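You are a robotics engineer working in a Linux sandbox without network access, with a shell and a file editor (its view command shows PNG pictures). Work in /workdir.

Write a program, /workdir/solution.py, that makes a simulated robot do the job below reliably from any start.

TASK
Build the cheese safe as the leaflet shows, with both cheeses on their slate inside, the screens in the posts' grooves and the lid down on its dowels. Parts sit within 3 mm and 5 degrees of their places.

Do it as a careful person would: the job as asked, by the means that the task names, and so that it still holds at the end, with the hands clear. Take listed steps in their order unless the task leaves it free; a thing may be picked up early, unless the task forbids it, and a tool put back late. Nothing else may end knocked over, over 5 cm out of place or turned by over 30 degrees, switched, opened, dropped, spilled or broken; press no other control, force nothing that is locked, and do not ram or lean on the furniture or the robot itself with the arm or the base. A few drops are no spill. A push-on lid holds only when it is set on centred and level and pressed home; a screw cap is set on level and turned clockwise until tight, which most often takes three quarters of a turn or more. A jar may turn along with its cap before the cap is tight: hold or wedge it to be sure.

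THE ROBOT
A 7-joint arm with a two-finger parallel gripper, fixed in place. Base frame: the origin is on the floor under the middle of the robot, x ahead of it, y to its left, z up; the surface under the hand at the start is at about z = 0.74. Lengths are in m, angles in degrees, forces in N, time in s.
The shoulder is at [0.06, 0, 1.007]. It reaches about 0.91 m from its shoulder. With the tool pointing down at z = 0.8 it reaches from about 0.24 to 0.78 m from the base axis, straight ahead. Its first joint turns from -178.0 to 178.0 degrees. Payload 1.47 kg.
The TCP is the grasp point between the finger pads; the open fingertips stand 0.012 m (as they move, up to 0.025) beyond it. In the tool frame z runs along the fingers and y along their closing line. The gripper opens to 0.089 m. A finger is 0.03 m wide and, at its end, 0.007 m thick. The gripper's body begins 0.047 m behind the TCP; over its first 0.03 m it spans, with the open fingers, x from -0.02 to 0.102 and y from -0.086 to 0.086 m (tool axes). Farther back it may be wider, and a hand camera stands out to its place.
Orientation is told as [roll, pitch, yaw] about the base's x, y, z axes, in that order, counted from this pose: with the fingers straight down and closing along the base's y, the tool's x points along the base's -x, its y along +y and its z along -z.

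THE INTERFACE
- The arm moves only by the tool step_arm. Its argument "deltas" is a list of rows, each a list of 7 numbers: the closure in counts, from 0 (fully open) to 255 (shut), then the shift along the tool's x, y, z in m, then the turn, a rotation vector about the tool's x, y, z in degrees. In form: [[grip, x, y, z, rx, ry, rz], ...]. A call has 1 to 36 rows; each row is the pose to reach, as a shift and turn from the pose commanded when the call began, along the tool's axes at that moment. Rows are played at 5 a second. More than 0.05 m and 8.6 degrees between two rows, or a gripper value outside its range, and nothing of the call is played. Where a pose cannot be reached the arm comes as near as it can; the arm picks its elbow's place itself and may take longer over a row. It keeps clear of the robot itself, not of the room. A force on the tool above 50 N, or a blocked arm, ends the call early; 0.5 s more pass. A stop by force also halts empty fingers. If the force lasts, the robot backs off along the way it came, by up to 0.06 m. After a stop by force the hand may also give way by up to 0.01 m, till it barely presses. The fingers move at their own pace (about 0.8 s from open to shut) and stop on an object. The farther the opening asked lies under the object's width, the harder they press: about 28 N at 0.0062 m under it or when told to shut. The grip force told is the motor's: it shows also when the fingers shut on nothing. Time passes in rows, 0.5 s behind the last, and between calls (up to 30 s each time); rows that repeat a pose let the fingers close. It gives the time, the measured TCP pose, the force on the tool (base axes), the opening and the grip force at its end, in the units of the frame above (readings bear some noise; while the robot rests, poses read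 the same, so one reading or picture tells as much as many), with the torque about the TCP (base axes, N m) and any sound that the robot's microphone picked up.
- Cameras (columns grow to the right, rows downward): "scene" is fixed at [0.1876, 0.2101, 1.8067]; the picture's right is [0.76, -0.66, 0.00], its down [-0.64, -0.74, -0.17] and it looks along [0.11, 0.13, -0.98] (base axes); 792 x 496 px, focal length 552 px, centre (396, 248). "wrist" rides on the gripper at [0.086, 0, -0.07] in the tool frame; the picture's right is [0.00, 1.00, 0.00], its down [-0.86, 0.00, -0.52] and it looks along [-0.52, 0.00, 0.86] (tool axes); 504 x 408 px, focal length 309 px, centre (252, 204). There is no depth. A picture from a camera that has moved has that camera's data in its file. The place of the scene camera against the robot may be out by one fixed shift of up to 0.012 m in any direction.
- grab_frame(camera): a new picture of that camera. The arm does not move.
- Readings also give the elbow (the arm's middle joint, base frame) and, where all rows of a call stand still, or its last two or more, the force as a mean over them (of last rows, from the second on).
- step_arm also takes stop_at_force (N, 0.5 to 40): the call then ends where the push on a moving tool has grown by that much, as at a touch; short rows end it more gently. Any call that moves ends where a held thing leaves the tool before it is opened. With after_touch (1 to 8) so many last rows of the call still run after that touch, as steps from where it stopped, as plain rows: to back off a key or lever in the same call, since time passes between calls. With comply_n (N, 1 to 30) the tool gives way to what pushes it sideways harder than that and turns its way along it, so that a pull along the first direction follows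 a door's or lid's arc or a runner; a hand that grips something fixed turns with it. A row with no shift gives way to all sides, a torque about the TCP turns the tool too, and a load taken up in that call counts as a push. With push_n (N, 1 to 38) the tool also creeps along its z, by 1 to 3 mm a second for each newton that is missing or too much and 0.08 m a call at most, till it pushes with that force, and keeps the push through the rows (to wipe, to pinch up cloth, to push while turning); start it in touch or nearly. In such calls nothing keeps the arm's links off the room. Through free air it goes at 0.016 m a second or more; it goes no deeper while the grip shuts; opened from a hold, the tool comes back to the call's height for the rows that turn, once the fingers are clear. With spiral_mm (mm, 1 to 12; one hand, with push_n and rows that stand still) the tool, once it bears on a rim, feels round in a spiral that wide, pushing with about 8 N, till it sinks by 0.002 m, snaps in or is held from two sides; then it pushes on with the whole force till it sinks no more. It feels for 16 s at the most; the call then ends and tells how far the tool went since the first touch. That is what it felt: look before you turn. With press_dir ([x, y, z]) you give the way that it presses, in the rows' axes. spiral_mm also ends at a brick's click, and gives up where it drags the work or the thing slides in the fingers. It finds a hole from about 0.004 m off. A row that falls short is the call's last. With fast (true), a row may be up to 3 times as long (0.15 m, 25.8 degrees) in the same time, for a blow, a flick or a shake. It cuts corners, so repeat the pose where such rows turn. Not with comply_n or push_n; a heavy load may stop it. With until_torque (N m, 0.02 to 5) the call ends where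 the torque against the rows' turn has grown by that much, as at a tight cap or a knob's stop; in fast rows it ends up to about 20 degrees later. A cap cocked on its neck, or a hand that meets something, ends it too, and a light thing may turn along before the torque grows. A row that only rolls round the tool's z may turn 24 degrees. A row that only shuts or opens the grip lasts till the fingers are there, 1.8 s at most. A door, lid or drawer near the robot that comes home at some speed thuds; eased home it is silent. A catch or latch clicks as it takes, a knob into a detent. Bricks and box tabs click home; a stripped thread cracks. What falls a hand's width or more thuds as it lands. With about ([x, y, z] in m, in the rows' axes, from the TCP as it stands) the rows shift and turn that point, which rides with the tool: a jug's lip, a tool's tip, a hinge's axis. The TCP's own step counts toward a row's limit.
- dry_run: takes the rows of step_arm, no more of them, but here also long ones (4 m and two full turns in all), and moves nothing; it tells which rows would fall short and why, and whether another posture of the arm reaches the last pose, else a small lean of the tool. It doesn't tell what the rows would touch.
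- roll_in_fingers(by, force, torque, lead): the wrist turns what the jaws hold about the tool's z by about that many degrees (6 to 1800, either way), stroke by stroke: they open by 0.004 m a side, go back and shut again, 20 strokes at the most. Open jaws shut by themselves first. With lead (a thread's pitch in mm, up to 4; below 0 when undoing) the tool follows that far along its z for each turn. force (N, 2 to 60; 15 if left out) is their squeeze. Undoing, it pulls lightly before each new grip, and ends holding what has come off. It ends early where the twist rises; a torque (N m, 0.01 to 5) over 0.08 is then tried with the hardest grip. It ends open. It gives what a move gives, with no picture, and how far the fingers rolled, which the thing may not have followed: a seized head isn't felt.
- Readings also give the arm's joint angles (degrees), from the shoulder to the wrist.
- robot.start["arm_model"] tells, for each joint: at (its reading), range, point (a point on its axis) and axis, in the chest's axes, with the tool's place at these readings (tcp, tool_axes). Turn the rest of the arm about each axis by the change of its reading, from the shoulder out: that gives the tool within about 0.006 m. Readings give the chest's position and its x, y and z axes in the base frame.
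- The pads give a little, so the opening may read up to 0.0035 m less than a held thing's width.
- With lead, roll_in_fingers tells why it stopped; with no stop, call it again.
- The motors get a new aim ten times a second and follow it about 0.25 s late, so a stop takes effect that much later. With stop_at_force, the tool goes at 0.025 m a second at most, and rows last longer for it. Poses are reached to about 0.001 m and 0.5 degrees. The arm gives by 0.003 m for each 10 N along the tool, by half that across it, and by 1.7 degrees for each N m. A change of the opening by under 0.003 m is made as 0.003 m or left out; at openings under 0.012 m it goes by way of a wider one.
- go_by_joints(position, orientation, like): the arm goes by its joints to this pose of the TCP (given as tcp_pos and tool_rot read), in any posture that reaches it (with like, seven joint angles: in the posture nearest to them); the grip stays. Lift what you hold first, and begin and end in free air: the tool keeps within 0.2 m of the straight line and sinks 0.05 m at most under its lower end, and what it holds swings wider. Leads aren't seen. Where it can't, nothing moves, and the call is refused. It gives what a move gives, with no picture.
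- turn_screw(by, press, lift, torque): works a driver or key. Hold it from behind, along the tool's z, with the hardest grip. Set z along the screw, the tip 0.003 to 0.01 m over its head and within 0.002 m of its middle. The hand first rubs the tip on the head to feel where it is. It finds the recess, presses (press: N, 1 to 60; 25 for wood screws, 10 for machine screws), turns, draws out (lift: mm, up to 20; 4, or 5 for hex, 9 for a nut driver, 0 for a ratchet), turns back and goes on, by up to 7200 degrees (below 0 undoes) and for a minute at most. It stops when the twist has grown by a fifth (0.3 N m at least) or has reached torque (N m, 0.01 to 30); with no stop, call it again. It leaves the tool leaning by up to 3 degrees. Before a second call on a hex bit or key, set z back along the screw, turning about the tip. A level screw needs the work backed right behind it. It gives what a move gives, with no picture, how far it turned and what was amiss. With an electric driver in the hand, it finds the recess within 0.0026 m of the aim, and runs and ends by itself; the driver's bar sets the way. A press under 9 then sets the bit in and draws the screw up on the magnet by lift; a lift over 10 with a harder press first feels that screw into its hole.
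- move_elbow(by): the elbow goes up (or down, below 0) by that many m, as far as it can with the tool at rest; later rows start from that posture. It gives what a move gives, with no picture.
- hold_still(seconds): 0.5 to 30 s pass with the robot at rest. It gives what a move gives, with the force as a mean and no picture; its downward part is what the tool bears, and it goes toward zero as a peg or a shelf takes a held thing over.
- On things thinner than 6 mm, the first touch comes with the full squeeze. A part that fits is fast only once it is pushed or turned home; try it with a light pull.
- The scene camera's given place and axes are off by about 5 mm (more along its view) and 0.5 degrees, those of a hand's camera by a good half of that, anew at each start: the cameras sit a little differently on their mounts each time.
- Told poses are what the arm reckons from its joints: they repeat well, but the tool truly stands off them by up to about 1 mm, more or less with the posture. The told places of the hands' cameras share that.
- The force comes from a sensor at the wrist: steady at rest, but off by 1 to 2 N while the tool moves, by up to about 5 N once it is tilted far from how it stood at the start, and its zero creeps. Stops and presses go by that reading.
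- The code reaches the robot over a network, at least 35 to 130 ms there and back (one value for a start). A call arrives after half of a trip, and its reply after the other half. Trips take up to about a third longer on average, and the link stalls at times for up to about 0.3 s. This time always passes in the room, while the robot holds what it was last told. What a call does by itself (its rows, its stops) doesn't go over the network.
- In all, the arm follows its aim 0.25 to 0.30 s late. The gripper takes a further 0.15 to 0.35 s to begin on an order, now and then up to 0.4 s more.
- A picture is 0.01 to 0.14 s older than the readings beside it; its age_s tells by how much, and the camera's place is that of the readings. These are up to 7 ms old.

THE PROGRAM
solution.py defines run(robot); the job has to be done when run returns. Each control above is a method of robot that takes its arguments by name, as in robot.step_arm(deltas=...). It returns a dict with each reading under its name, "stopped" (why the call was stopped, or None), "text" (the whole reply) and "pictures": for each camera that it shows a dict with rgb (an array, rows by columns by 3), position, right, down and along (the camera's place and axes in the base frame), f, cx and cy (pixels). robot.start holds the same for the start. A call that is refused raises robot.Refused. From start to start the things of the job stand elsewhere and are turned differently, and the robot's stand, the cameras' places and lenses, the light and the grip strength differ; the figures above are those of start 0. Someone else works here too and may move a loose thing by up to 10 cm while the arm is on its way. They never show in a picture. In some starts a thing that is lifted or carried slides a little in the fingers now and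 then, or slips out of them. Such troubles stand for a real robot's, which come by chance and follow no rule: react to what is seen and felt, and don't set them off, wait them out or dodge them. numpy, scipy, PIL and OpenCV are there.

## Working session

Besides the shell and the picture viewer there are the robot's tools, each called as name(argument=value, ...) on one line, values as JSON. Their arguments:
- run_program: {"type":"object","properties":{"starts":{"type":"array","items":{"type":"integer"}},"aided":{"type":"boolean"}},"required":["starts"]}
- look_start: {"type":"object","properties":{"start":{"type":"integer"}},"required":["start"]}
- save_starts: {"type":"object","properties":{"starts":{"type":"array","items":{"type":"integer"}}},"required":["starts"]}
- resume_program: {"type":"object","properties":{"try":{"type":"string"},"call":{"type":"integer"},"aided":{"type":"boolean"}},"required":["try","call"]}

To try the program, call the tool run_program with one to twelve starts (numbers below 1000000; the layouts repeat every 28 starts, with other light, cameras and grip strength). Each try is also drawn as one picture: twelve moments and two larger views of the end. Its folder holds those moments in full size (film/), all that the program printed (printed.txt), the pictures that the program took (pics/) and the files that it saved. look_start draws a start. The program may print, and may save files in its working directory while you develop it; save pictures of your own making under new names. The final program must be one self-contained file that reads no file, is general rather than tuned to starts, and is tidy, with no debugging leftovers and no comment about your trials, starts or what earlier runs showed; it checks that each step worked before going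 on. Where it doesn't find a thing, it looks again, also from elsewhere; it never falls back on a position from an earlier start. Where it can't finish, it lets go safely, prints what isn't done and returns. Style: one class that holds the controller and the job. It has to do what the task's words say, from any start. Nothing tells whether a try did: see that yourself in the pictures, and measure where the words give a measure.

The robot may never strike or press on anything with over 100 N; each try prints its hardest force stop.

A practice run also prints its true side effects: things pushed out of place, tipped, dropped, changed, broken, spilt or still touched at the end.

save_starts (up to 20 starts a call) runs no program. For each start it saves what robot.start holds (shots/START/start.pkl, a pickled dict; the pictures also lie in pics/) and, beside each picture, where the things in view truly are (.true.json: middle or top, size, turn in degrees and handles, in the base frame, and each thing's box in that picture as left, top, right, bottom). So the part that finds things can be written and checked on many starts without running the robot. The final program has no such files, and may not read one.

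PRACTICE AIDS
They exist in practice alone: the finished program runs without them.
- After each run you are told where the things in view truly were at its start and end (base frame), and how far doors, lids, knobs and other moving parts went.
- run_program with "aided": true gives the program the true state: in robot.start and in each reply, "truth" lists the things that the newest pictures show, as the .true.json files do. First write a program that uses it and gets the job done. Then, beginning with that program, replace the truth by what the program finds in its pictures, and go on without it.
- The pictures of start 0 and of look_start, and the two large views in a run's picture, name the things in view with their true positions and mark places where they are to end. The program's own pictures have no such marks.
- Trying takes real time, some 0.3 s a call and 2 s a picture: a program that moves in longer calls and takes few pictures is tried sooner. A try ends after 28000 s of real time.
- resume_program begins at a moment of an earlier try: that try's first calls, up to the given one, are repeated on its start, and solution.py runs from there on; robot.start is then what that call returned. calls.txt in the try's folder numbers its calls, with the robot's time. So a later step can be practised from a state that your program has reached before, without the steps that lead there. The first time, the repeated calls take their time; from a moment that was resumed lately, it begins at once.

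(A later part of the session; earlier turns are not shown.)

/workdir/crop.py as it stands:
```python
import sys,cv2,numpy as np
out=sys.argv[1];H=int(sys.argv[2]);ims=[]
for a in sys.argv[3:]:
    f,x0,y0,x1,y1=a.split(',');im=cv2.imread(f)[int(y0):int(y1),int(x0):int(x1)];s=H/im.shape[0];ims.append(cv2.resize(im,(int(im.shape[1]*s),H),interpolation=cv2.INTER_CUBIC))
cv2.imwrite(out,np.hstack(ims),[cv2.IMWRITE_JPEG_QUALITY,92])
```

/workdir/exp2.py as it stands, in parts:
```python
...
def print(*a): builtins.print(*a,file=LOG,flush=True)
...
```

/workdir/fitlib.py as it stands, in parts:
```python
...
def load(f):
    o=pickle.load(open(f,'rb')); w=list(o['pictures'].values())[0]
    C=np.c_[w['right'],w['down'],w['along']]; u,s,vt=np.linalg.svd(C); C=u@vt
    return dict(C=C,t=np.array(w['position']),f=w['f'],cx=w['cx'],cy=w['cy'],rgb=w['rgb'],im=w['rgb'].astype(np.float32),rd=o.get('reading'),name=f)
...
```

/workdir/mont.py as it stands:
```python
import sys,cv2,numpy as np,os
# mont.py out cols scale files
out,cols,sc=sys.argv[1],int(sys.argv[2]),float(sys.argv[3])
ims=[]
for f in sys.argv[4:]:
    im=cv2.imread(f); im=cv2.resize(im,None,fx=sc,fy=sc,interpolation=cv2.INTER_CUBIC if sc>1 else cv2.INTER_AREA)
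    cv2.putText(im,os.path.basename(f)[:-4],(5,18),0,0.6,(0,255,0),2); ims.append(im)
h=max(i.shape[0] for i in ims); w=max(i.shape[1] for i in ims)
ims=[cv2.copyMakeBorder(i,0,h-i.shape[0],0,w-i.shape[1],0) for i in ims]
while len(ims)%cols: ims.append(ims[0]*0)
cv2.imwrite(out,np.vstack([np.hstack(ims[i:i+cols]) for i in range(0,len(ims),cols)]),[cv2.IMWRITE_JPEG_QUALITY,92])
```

run_program(starts=[14,15,16,17,18,19,20,21,22,23], aided=true)

```text
start 14: the program ran to its end; ended at 27 s after 19 calls; force stops 0; side effects: none; picture: runs/013_start14/film.png
truly, at the start (base frame, m): cheese safe base middle [0.366, 0.494, 0.75], turned 33.0 degrees; grooved post middle [-0.084, 0.595, 0.818], turned -40.0 degrees; grooved post middle [-0.04, 0.557, 0.818], turned -40.0 degrees; grooved post middle [0.004, 0.52, 0.818], turned -40.0 degrees; grooved post middle [0.048, 0.482, 0.818], turned -40.0 degrees; short screen middle [0.131, 0.651, 0.805], turned -51.0 degrees; short screen middle [0.162, 0.676, 0.805], turned -51.0 degrees; long screen middle [0.193, 0.701, 0.805], turned -51.0 degrees; long screen middle [0.225, 0.726, 0.805], turned -51.0 degrees; cheese slate middle [0.407, 0.152, 0.775], turned -35.0 degrees; round cheese middle [0.548, 0.084, 0.755], turned 26.0 degrees; square cheese middle [0.512, 0.207, 0.753], turned 174.0 degrees; cheese safe lid middle [0.607, 0.311, 0.762], turned -44.0 degrees
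truly, at the end (base frame, m): cheese safe base middle [0.366, 0.494, 0.75], turned 33.0 degrees; grooved post middle [-0.084, 0.595, 0.818], turned -40.0 degrees; grooved post middle [-0.04, 0.557, 0.818], turned -40.0 degrees; grooved post middle [0.004, 0.52, 0.818], turned -40.0 degrees; grooved post middle [0.048, 0.482, 0.818], turned -40.0 degrees; short screen middle [0.131, 0.651, 0.805], turned -51.0 degrees; short screen middle [0.162, 0.676, 0.805], turned -51.0 degrees; long screen middle [0.193, 0.701, 0.805], turned -51.0 degrees; long screen middle [0.225, 0.726, 0.805], turned -51.0 degrees; cheese slate middle [0.407, 0.152, 0.775], turned -35.0 degrees; round cheese middle [0.548, 0.084, 0.755], turned 26.0 degrees; square cheese middle [0.512, 0.207, 0.753], turned 174.0 degrees; cheese safe lid middle [0.607, 0.311, 0.762], turned -44.0 degrees; cheese safe leaflet middle [0.579, 0.656, 0.873], turned -38.0 degrees; screen holder middle [0.178, 0.688, 0.754], turned -51.0 degrees; post holder middle [-0.018, 0.538, 0.75], turned -40.0 degrees

start 15: the program ran to its end; ended at 26 s after 19 calls; force stops 0; side effects: none; picture: runs/013_start15/film.png
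truly, at the start (base frame, m): cheese safe base middle [0.381, 0.318, 0.75], turned -121.0 degrees; grooved post middle [0.053, 0.537, 0.818], turned -31.0 degrees; grooved post middle [0.103, 0.507, 0.818], turned -31.0 degrees; grooved post middle [0.153, 0.477, 0.818], turned -31.0 degrees; grooved post middle [0.202, 0.447, 0.818], turned -31.0 degrees; short screen middle [0.266, 0.554, 0.805], turned -33.0 degrees; short screen middle [0.287, 0.588, 0.805], turned -33.0 degrees; long screen middle [0.309, 0.621, 0.805], turned -33.0 degrees; long screen middle [0.331, 0.655, 0.805], turned -33.0 degrees; cheese slate middle [0.529, 0.125, 0.775], turned -72.0 degrees; round cheese middle [0.495, -0.015, 0.755], turned 159.0 degrees; square cheese middle [0.613, 0.028, 0.753], turned 65.0 degrees; cheese safe lid middle [0.757, 0.209, 0.762], turned 57.0 degrees; post holder middle [0.128, 0.492, 0.75], turned -31.0 degrees; screen holder middle [0.298, 0.605, 0.754], turned -33.0 degrees
truly, at the end (base frame, m): cheese safe base middle [0.381, 0.318, 0.75], turned -121.0 degrees; grooved post middle [0.053, 0.537, 0.818], turned -31.0 degrees; grooved post middle [0.103, 0.507, 0.818], turned -31.0 degrees; grooved post middle [0.153, 0.477, 0.818], turned -31.0 degrees; grooved post middle [0.202, 0.447, 0.818], turned -31.0 degrees; short screen middle [0.266, 0.554, 0.805], turned -33.0 degrees; short screen middle [0.287, 0.588, 0.805], turned -33.0 degrees; long screen middle [0.309, 0.621, 0.805], turned -33.0 degrees; long screen middle [0.331, 0.655, 0.805], turned -33.0 degrees; cheese slate middle [0.529, 0.125, 0.775], turned -72.0 degrees; round cheese middle [0.495, -0.015, 0.755], turned 159.0 degrees; square cheese middle [0.613, 0.028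, 0.753], turned 65.0 degrees; cheese safe lid middle [0.757, 0.209, 0.762], turned 57.0 degrees; screen holder middle [0.298, 0.605, 0.754], turned -33.0 degrees; post holder middle [0.128, 0.492, 0.75], turned -31.0 degrees; cheese safe leaflet middle [0.667, 0.597, 0.873], turned -47.0 degrees

start 16: the program ran to its end; ended at 27 s after 19 calls; force stops 0; side effects: none; picture: runs/013_start16/film.png
truly, at the start (base frame, m): cheese safe base middle [0.416, 0.263, 0.75], turned 15.0 degrees; grooved post middle [0.248, 0.566, 0.818], turned -92.0 degrees; grooved post middle [0.245, 0.508, 0.818], turned -92.0 degrees; grooved post middle [0.243, 0.45, 0.818], turned -92.0 degrees; grooved post middle [0.241, 0.392, 0.818], turned -92.0 degrees; short screen middle [0.384, 0.502, 0.805], turned -72.0 degrees; short screen middle [0.422, 0.515, 0.805], turned -72.0 degrees; long screen middle [0.46, 0.527, 0.805], turned -72.0 degrees; long screen middle [0.498, 0.539, 0.805], turned -72.0 degrees; cheese slate middle [0.508, 0.039, 0.775], turned 6.0 degrees; round cheese middle [0.416, -0.124, 0.755], turned 70.0 degrees; square cheese middle [0.547, -0.122, 0.753], turned 147.0 degrees; cheese safe lid middle [0.757, 0.051, 0.762], turned 10.0 degrees; screen holder middle [0.441, 0.521, 0.754], turned -72.0 degrees; cheese safe leaflet middle [0.725, 0.398, 0.873], turned -67.0 degrees; post holder middle [0.244, 0.479, 0.75], turned -92.0 degrees
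truly, at the end (base frame, m): cheese safe base middle [0.416, 0.263, 0.75], turned 15.0 degrees; grooved post middle [0.248, 0.566, 0.818], turned -92.0 degrees; grooved post middle [0.245, 0.508, 0.818], turned -92.0 degrees; grooved post middle [0.243, 0.45, 0.818], turned -92.0 degrees; grooved post middle [0.241, 0.392, 0.818], turned -92.0 degrees; short screen middle [0.384, 0.502, 0.805], turned -72.0 degrees; short screen middle [0.422, 0.515, 0.805], turned -72.0 degrees; long screen middle [0.498, 0.539, 0.805], turned -72.0 degrees; cheese slate middle [0.508, 0.039, 0.775], turned 6.0 degrees; round cheese middle [0.416, -0.124, 0.755], turned 70.0 degrees; square cheese middle [0.547, -0.122, 0.753], turned 147.0 degrees; cheese safe lid middle [0.757, 0.051, 0.762], turned 10.0 degrees; screen holder middle [0.441, 0.521, 0.754], turned -72.0 degrees; cheese safe leaflet middle [0.725, 0.398, 0.873], turned -67.0 degrees; post holder middle [0.244, 0.479, 0.75], turned -92.0 degrees

start 17: the program ran to its end; ended at 28 s after 19 calls; force stops 0; side effects: none; picture: runs/013_start17/film.png
truly, at the start (base frame, m): cheese safe base middle [0.239, 0.426, 0.75], turned 151.0 degrees; grooved post middle [-0.022, 0.647, 0.818], turned -38.0 degrees; grooved post middle [0.024, 0.612, 0.818], turned -38.0 degrees; grooved post middle [0.07, 0.576, 0.818], turned -38.0 degrees; grooved post middle [0.116, 0.541, 0.818], turned -38.0 degrees; short screen middle [0.182, 0.627, 0.805], turned -30.0 degrees; short screen middle [0.202, 0.662, 0.805], turned -30.0 degrees; long screen middle [0.222, 0.696, 0.805], turned -30.0 degrees; long screen middle [0.242, 0.731, 0.805], turned -30.0 degrees; cheese slate middle [0.45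, 0.29, 0.775], turned -23.0 degrees; round cheese middle [0.578, 0.334, 0.755], turned -58.0 degrees; square cheese middle [0.598, 0.175, 0.753], turned -58.0 degrees; cheese safe lid middle [0.476, 0.554, 0.762], turned 157.0 degrees; post holder middle [0.047, 0.594, 0.75], turned -38.0 degrees; screen holder middle [0.212, 0.679, 0.754], turned -30.0 degrees
truly, at the end (base frame, m): cheese safe base middle [0.239, 0.426, 0.75], turned 151.0 degrees; grooved post middle [-0.022, 0.647, 0.818], turned -38.0 degrees; grooved post middle [0.024, 0.612, 0.818], turned -38.0 degrees; grooved post middle [0.116, 0.541, 0.818], turned -38.0 degrees; short screen middle [0.202, 0.662, 0.805], turned -30.0 degrees; long screen middle [0.222, 0.696, 0.805], turned -30.0 degrees; long screen middle [0.242, 0.731, 0.805], turned -30.0 degrees; cheese slate middle [0.45, 0.29, 0.775], turned -23.0 degrees; round cheese middle [0.578, 0.334, 0.755], turned -58.0 degrees; square cheese middle [0.598, 0.175, 0.753], turned -58.0 degrees; cheese safe lid middle [0.476, 0.554, 0.762], turned 157.0 degrees; screen holder middle [0.212, 0.679, 0.754], turned -30.0 degrees; post holder middle [0.047, 0.594, 0.75], turned -38.0 degrees; cheese safe leaflet middle [0.512, 0.802, 0.873], turned -34.0 degrees

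start 18: the program ran to its end; ended at 27 s after 19 calls; force stops 0; side effects: none; picture: runs/013_start18/film.png
truly, at the start (base frame, m): cheese safe base middle [0.351, 0.382, 0.75], turned -129.0 degrees; grooved post middle [0.081, 0.629, 0.818], turned -78.0 degrees; grooved post middle [0.094, 0.573, 0.818], turned -78.0 degrees; grooved post middle [0.106, 0.516, 0.818], turned -78.0 degrees; grooved post middle [0.118, 0.46, 0.818], turned -78.0 degrees; short screen middle [0.241, 0.62, 0.805], turned -56.0 degrees; short screen middle [0.274, 0.643, 0.805], turned -56.0 degrees; long screen middle [0.307, 0.665, 0.805], turned -56.0 degrees; long screen middle [0.341, 0.688, 0.805], turned -56.0 degrees; cheese slate middle [0.387, 0.105, 0.775], turned -79.0 degrees; round cheese middle [0.391, -0.042, 0.755], turned 121.0 degrees; square cheese middle [0.485, -0.013, 0.753], turned -40.0 degrees; cheese safe lid middle [0.649, 0.215, 0.762], turned -54.0 degrees; post holder middle [0.1, 0.545, 0.75], turned -78.0 degrees; screen holder middle [0.291, 0.654, 0.754], turned -56.0 degrees
truly, at the end (base frame, m): cheese safe base middle [0.351, 0.382, 0.75], turned -129.0 degrees; grooved post middle [0.081, 0.629, 0.818], turned -78.0 degrees; grooved post middle [0.094, 0.573, 0.818], turned -78.0 degrees; grooved post middle [0.106, 0.516, 0.818], turned -78.0 degrees; grooved post middle [0.118, 0.46, 0.818], turned -78.0 degrees; short screen middle [0.241, 0.62, 0.805], turned -56.0 degrees; short screen middle [0.274, 0.643, 0.805], turned -56.0 degrees; long screen middle [0.307, 0.665, 0.805], turned -56.0 degrees; long screen middle [0.341, 0.688, 0.805], turned -56.0 degrees; cheese slate middle [0.387, 0.105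, 0.775], turned -79.0 degrees; square cheese middle [0.485, -0.013, 0.753], turned -40.0 degrees; cheese safe lid middle [0.649, 0.215, 0.762], turned -54.0 degrees; screen holder middle [0.291, 0.654, 0.754], turned -56.0 degrees; cheese safe leaflet middle [0.583, 0.636, 0.873], turned -58.0 degrees; post holder middle [0.1, 0.545, 0.75], turned -78.0 degrees

start 19: the program ran to its end; ended at 26 s after 19 calls; force stops 0; side effects: none; picture: runs/013_start19/film.png
truly, at the start (base frame, m): cheese safe base middle [0.376, 0.391, 0.75], turned 53.0 degrees; grooved post middle [-0.008, 0.482, 0.818], turned -18.0 degrees; grooved post middle [0.047, 0.465, 0.818], turned -18.0 degrees; grooved post middle [0.102, 0.447, 0.818], turned -18.0 degrees; grooved post middle [0.157, 0.429, 0.818], turned -18.0 degrees; short screen middle [0.188, 0.526, 0.805], turned -48.0 degrees; short screen middle [0.218, 0.552, 0.805], turned -48.0 degrees; long screen middle [0.248, 0.579, 0.805], turned -48.0 degrees; long screen middle [0.277, 0.606, 0.805], turned -48.0 degrees; cheese slate middle [0.453, 0.17, 0.775], turned -33.0 degrees; round cheese middle [0.602, 0.132, 0.755], turned -126.0 degrees; square cheese middle [0.565, 0.036, 0.753], turned -134.0 degrees; cheese safe lid middle [0.63, 0.291, 0.762], turned -47.0 degrees; post holder middle [0.075, 0.456, 0.75], turned -18.0 degrees; screen holder middle [0.233, 0.566, 0.754], turned -48.0 degrees
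truly, at the end (base frame, m): cheese safe base middle [0.376, 0.391, 0.75], turned 53.0 degrees; grooved post middle [-0.008, 0.482, 0.818], turned -18.0 degrees; grooved post middle [0.047, 0.465, 0.818], turned -18.0 degrees; grooved post middle [0.102, 0.447, 0.818], turned -18.0 degrees; grooved post middle [0.157, 0.429, 0.818], turned -18.0 degrees; short screen middle [0.188, 0.526, 0.805], turned -48.0 degrees; short screen middle [0.218, 0.552, 0.805], turned -48.0 degrees; long screen middle [0.248, 0.579, 0.805], turned -48.0 degrees; long screen middle [0.277, 0.606, 0.805], turned -48.0 degrees; cheese slate middle [0.453, 0.17, 0.775], turned -33.0 degrees; round cheese middle [0.602, 0.132, 0.755], turned -126.0 degrees; square cheese middle [0.565, 0.036, 0.753], turned -134.0 degrees; cheese safe lid middle [0.63, 0.291, 0.762], turned -47.0 degrees; screen holder middle [0.233, 0.566, 0.754], turned -48.0 degrees; cheese safe leaflet middle [0.543, 0.662, 0.873], turned -29.0 degrees; post holder middle [0.075, 0.456, 0.75], turned -18.0 degrees

start 20: the program ran to its end; ended at 25 s after 19 calls; force stops 0; side effects: none; picture: runs/013_start20/film.png
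truly, at the start (base frame, m): cheese safe base middle [0.338, 0.505, 0.75], turned 39.0 degrees; grooved post middle [-0.001, 0.525, 0.818], turned -48.0 degrees; grooved post middle [0.037, 0.482, 0.818], turned -48.0 degrees; grooved post middle [0.076, 0.438, 0.818], turned -48.0 degrees; grooved post middle [0.114, 0.395, 0.818], turned -48.0 degrees; short screen middle [0.181, 0.648, 0.805], turned -45.0 degrees; short screen middle [0.209, 0.677, 0.805], turned -45.0 degrees; long screen middle [0.237, 0.705, 0.805], turned -45.0 degrees; long screen middle [0.266, 0.734, 0.805], turned -45.0 degrees; cheese slate middle [0.428, 0.122, 0.775], turned 139.0 degrees; round cheese middle [0.403, 0.345, 0.755], turned 136.0 degrees; square cheese middle [0.249, 0.283, 0.753], turned 55.0 degrees; cheese safe lid middle [0.54, 0.256, 0.762], turned -45.0 degrees; post holder middle [0.057, 0.46, 0.75], turned -48.0 degrees
truly, at the end (base frame, m): cheese safe base middle [0.338, 0.505, 0.75], turned 39.0 degrees; grooved post middle [-0.001, 0.525, 0.818], turned -48.0 degrees; grooved post middle [0.037, 0.482, 0.818], turned -48.0 degrees; grooved post middle [0.076, 0.438, 0.818], turned -48.0 degrees; grooved post middle [0.114, 0.395, 0.818], turned -48.0 degrees; short screen middle [0.181, 0.648, 0.805], turned -45.0 degrees; short screen middle [0.209, 0.677, 0.805], turned -45.0 degrees; long screen middle [0.237, 0.705, 0.805], turned -45.0 degrees; long screen middle [0.266, 0.734, 0.805], turned -45.0 degrees; cheese slate middle [0.428, 0.122, 0.775], turned 139.0 degrees; round cheese middle [0.403, 0.345, 0.755], turned 136.0 degrees; square cheese middle [0.249, 0.283, 0.753], turned 55.0 degrees; cheese safe lid middle [0.54, 0.256, 0.762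], turned -45.0 degrees; screen holder middle [0.223, 0.691, 0.754], turned -45.0 degrees; cheese safe leaflet middle [0.598, 0.618, 0.873], turned -52.0 degrees; post holder middle [0.057, 0.46, 0.75], turned -48.0 degrees

start 21: the program ran to its end; ended at 29 s after 19 calls; force stops 0; side effects: none; picture: runs/013_start21/film.png
truly, at the start (base frame, m): cheese safe base middle [0.453, 0.357, 0.75], turned 15.0 degrees; grooved post middle [0.168, 0.626, 0.818], turned -51.0 degrees; grooved post middle [0.205, 0.58, 0.818], turned -51.0 degrees; grooved post middle [0.241, 0.535, 0.818], turned -51.0 degrees; grooved post middle [0.277, 0.49, 0.818], turned -51.0 degrees; short screen middle [0.365, 0.552, 0.805], turned -36.0 degrees; short screen middle [0.389, 0.585, 0.805], turned -36.0 degrees; long screen middle [0.412, 0.617, 0.805], turned -36.0 degrees; long screen middle [0.436, 0.649, 0.805], turned -36.0 degrees; cheese slate middle [0.537, 0.147, 0.775], turned -29.0 degrees; round cheese middle [0.594, 0.022, 0.755], turned -20.0 degrees; square cheese middle [0.526, -0.049, 0.753], turned 91.0 degrees; cheese safe lid middle [0.768, 0.202, 0.762], turned -44.0 degrees; post holder middle [0.223, 0.558, 0.75], turned -51.0 degrees; screen holder middle [0.401, 0.601, 0.754], turned -36.0 degrees
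truly, at the end (base frame, m): cheese safe base middle [0.453, 0.357, 0.75], turned 15.0 degrees; grooved post middle [0.168, 0.626, 0.818], turned -51.0 degrees; grooved post middle [0.205, 0.58, 0.818], turned -51.0 degrees; grooved post middle [0.241, 0.535, 0.818], turned -51.0 degrees; grooved post middle [0.277, 0.49, 0.818], turned -51.0 degrees; short screen middle [0.365, 0.552, 0.805], turned -36.0 degrees; short screen middle [0.389, 0.585, 0.805], turned -36.0 degrees; long screen middle [0.412, 0.617, 0.805], turned -36.0 degrees; long screen middle [0.436, 0.649, 0.805], turned -36.0 degrees; cheese slate middle [0.537, 0.147, 0.775], turned -29.0 degrees; round cheese middle [0.594, 0.022, 0.755], turned -20.0 degrees; square cheese middle [0.526, -0.049, 0.753], turned 91.0 degrees; cheese safe lid middle [0.768, 0.202, 0.762], turned -44.0 degrees; screen holder middle [0.401, 0.601, 0.754], turned -36.0 degrees; cheese safe leaflet middle [0.704, 0.583, 0.873], turned -57.0 degrees; post holder middle [0.223, 0.558, 0.75], turned -51.0 degrees

start 22: the program ran to its end; ended at 28 s after 19 calls; force stops 0; side effects: none; picture: runs/013_start22/film.png
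truly, at the start (base frame, m): cheese safe base middle [0.438, 0.397, 0.75], turned -101.0 degrees; grooved post middle [0.055, 0.543, 0.818], turned -49.0 degrees; grooved post middle [0.092, 0.499, 0.818], turned -49.0 degrees; grooved post middle [0.13, 0.455, 0.818], turned -49.0 degrees; grooved post middle [0.168, 0.411, 0.818], turned -49.0 degrees; short screen middle [0.2, 0.583, 0.805], turned -42.0 degrees; short screen middle [0.227, 0.613, 0.805], turned -42.0 degrees; long screen middle [0.254, 0.643, 0.805], turned -42.0 degrees; long screen middle [0.281, 0.672, 0.805], turned -42.0 degrees; cheese slate middle [0.477, 0.103, 0.775], turned -64.0 degrees; round cheese middle [0.622, 0.037, 0.755], turned -97.0 degrees; square cheese middle [0.733, 0.094, 0.753], turned -71.0 degrees; cheese safe lid middle [0.657, 0.235, 0.762], turned 45.0 degrees
truly, at the end (base frame, m): cheese safe base middle [0.438, 0.397, 0.75], turned -101.0 degrees; grooved post middle [0.055, 0.543, 0.818], turned -49.0 degrees; grooved post middle [0.092, 0.499, 0.818], turned -49.0 degrees; grooved post middle [0.13, 0.455, 0.818], turned -49.0 degrees; short screen middle [0.2, 0.583, 0.805], turned -42.0 degrees; short screen middle [0.227, 0.613, 0.805], turned -42.0 degrees; long screen middle [0.254, 0.643, 0.805], turned -42.0 degrees; long screen middle [0.281, 0.672, 0.805], turned -42.0 degrees; cheese slate middle [0.477, 0.103, 0.775], turned -64.0 degrees; round cheese middle [0.622, 0.037, 0.755], turned -97.0 degrees; square cheese middle [0.733, 0.094, 0.753], turned -71.0 degrees; cheese safe lid middle [0.657, 0.235, 0.762], turned 45.0 degrees; cheese safe leaflet middle [0.681, 0.556, 0.873], turned -42.0 degrees; screen holder middle [0.241,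 0.628, 0.754], turned -42.0 degrees; post holder middle [0.111, 0.477, 0.75], turned -49.0 degrees

start 23: the program ran to its end; ended at 27 s after 19 calls; force stops 0; side effects: none; picture: runs/013_start23/film.png
truly, at the start (base frame, m): cheese safe base middle [0.262, 0.485, 0.75], turned 47.0 degrees; grooved post middle [-0.125, 0.576, 0.818], turned -20.0 degrees; grooved post middle [-0.07, 0.556, 0.818], turned -20.0 degrees; grooved post middle [-0.016, 0.536, 0.818], turned -20.0 degrees; grooved post middle [0.039, 0.516, 0.818], turned -20.0 degrees; short screen middle [0.103, 0.617, 0.805], turned -19.0 degrees; short screen middle [0.116, 0.655, 0.805], turned -19.0 degrees; long screen middle [0.129, 0.693, 0.805], turned -19.0 degrees; long screen middle [0.141, 0.73, 0.805], turned -19.0 degrees; cheese slate middle [0.42, 0.198, 0.775], turned 145.0 degrees; round cheese middle [0.576, 0.173, 0.755], turned -172.0 degrees; square cheese middle [0.663, 0.276, 0.753], turned -40.0 degrees; cheese safe lid middle [0.485, 0.398, 0.762], turned -123.0 degrees; post holder middle [-0.043, 0.546, 0.75], turned -20.0 degrees; screen holder middle [0.122, 0.674, 0.754], turned -19.0 degrees
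truly, at the end (base frame, m): cheese safe base middle [0.262, 0.485, 0.75], turned 47.0 degrees; grooved post middle [-0.125, 0.576, 0.818], turned -20.0 degrees; grooved post middle [-0.07, 0.556, 0.818], turned -20.0 degrees; grooved post middle [-0.016, 0.536, 0.818], turned -20.0 degrees; grooved post middle [0.039, 0.516, 0.818], turned -20.0 degrees; short screen middle [0.103, 0.617, 0.805], turned -19.0 degrees; short screen middle [0.116, 0.655, 0.805], turned -19.0 degrees; long screen middle [0.129, 0.693, 0.805], turned -19.0 degrees; long screen middle [0.141, 0.73, 0.805], turned -19.0 degrees; cheese slate middle [0.42, 0.198, 0.775], turned 145.0 degrees; round cheese middle [0.576, 0.173, 0.755], turned -172.0 degrees; square cheese middle [0.663, 0.276, 0.753], turned -40.0 degrees; cheese safe lid middle [0.485, 0.398, 0.762], turned -123.0 degrees; screen holder middle [0.122, 0.674, 0.754], turned -19.0 degrees; cheese safe leaflet middle [0.544, 0.668, 0.873], turned -32.0 degrees; post holder middle [-0.043, 0.546, 0.75], turned -20.0 degrees
```

```bash
cd /workdir && python mont.py v/m.jpg 3 1 runs/013_start14/{S0,S1,S2,C0,C1,C2}.png runs/013_start16/{S0,S1,S2}.png; python mont.py v/m2.jpg 3 0.66 runs/013_start*/SC.png;  python -c "
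import pickle
o=pickle.load(open('runs/013_start14/S1.pkl','rb'));print(o.keys());print(o['truth'][:3]);print(o['reading'].keys());p=o['pictures']['wrist'];print({k:v for k,v in p.items() if k!='rgb'})"
```

```text
dict_keys(['stopped', 'text', 'taken', 'truth', 'pictures', 'reading'])
[{'name': 'cheese safe base', 'centre': [0.366, 0.494, 0.75], 'size': [0.216, 0.176, 0.02], 'yaw': 33.0, 'tilt': 0, 'foot_top_z': [0.74, 0.76]}, {'name': 'grooved post', 'centre': [-0.084, 0.595, 0.818], 'size': [0.024, 0.024, 0.14], 'yaw': -40.0, 'tilt': 0, 'foot_top_z': [0.748, 0.887]}, {'name': 'grooved post', 'centre': [-0.04, 0.557, 0.818], 'size': [0.024, 0.024, 0.14], 'yaw': -40.0, 'tilt': 0, 'foot_top_z': [0.748, 0.887]}]
dict_keys(['stopped', 'text', 't', 'tcp_pos', 'tool_rot', 'force', 'mean force', 'wrist_torque', 'opening', 'gripper_force', 'joint angles', 'elbow', "joints allow a turn about the tool's z of", 'chest position', 'chest axes', 'truth'])
{'position': array([0.4449, 0.4128, 1.2123]), 'right': array([ 0.7309, -0.6825, -0.0029]), 'down': array([-0.6813, -0.7298,  0.0559]), 'along': array([-0.0402, -0.0389, -0.9985]), 'f': 309.1, 'cx': 252.0, 'cy': 204.0, 'age_s': 0.049}
```

View /workdir/v/m.jpg

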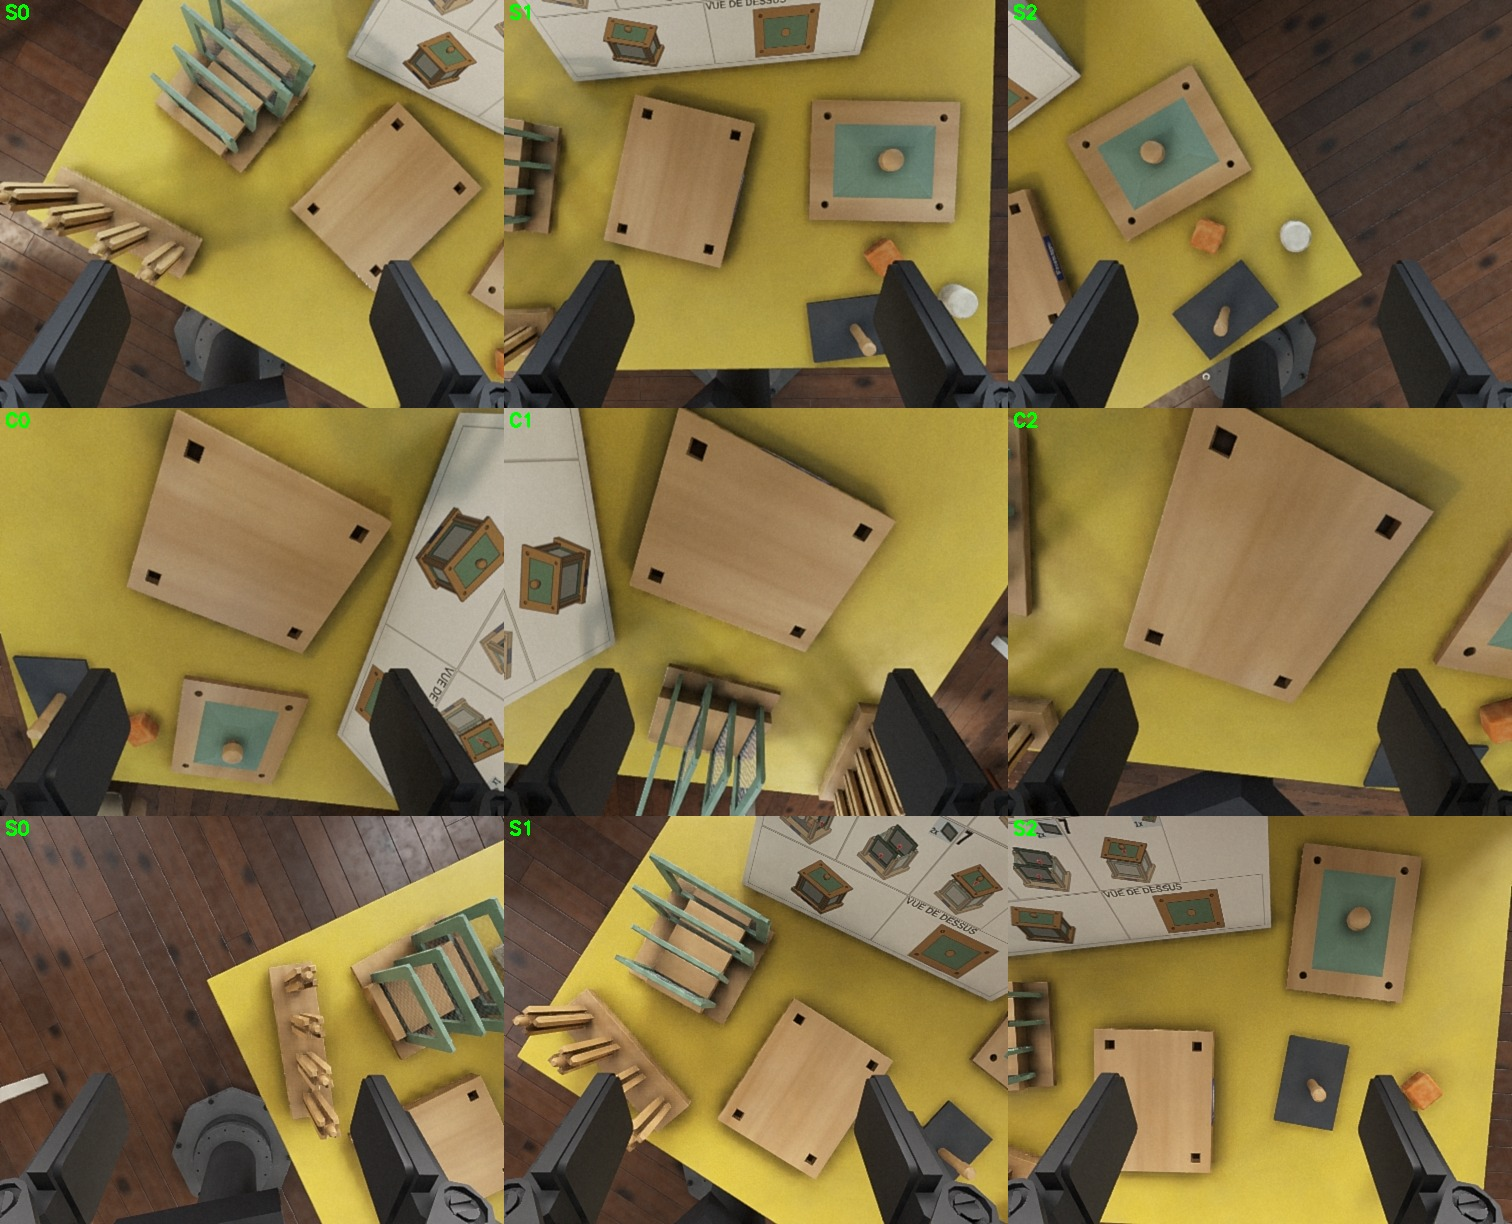

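View /workdir/v/m2.jpg

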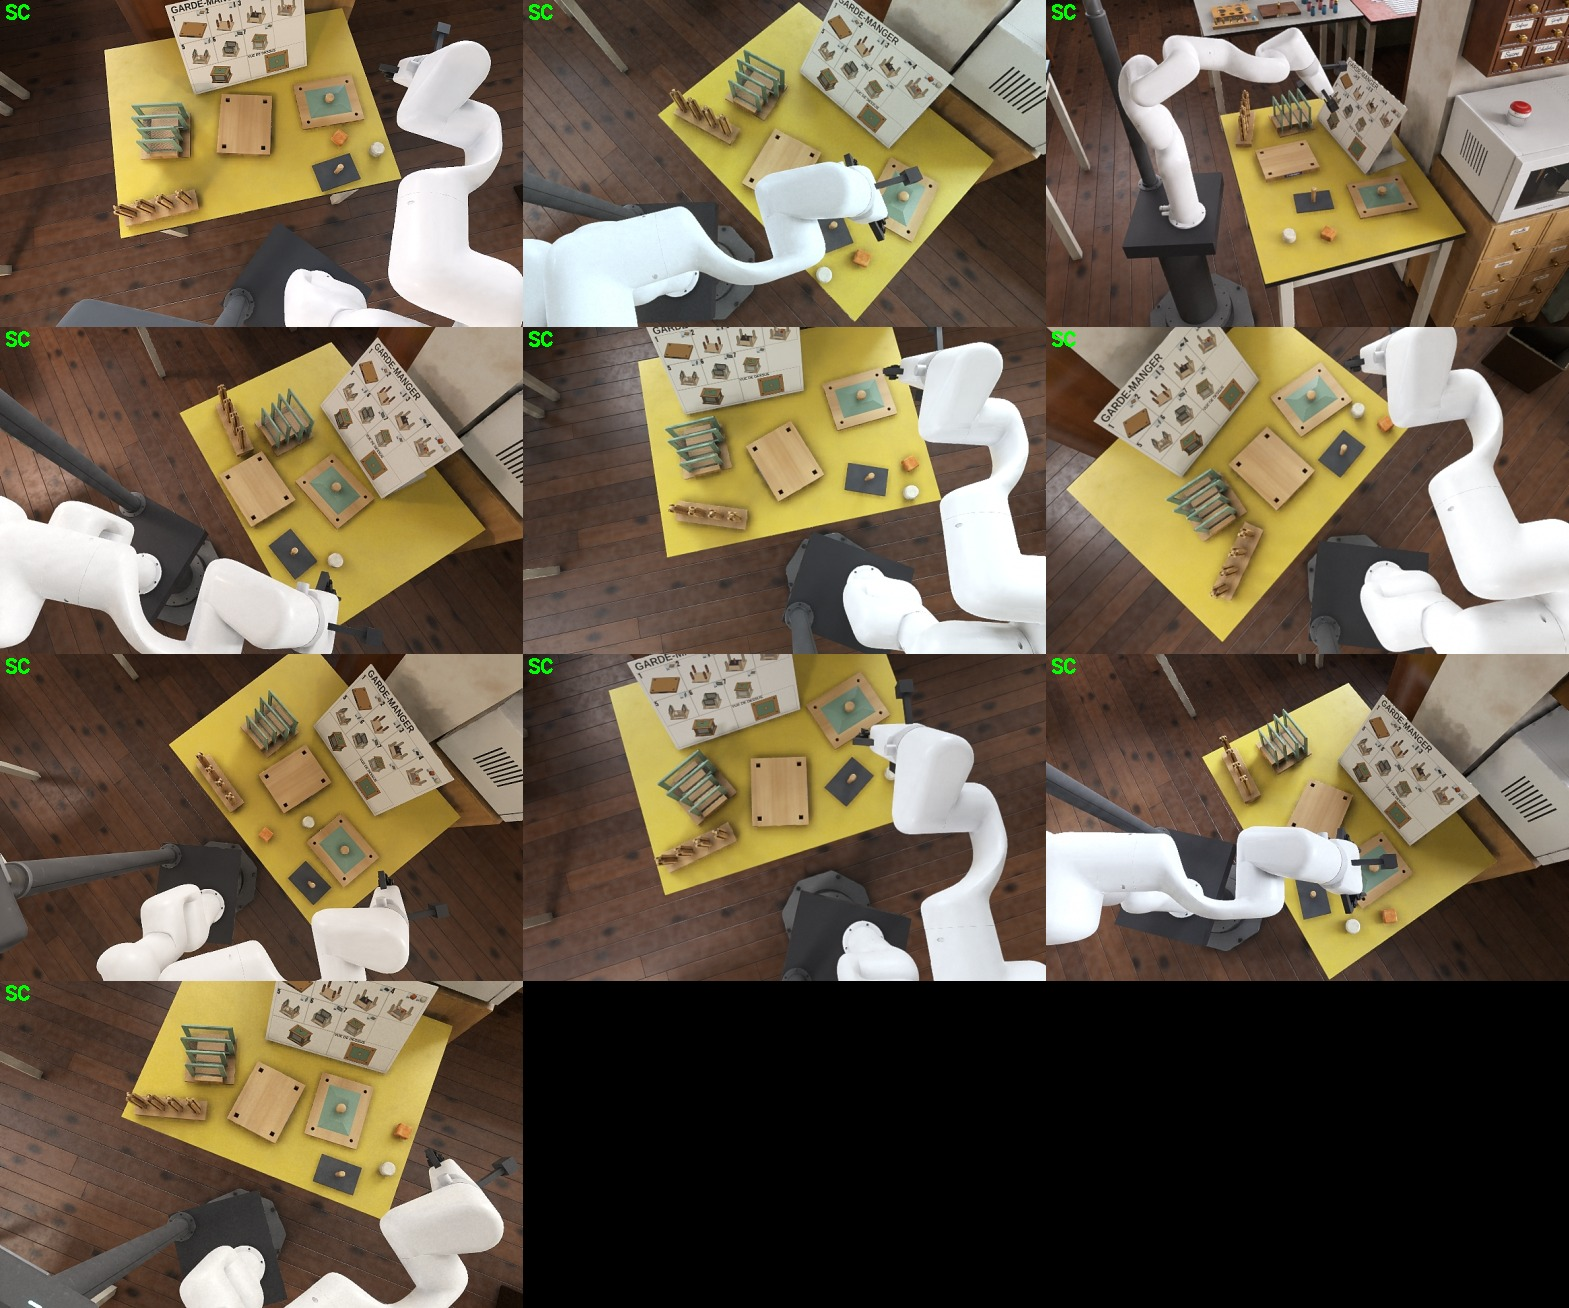

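```bash
cd /workdir && python crop.py v/c.jpg 620 runs/011_start1/00a.png,205,40,310,300 runs/011_start1/00c.png,205,150,315,408 runs/011_start1/10e.png,190,0,310,110 runs/011_start1/07a.png,240,20,400,180; python crop.py v/c2.jpg 560 runs/011_start1/09c.png,220,0,320,160 runs/011_start1/05a.png,195,150,315,270 runs/011_start1/04a.png,215,160,290,270 runs/011_start1/06a.png,190,140,320,280
```

```text
(no output)
```

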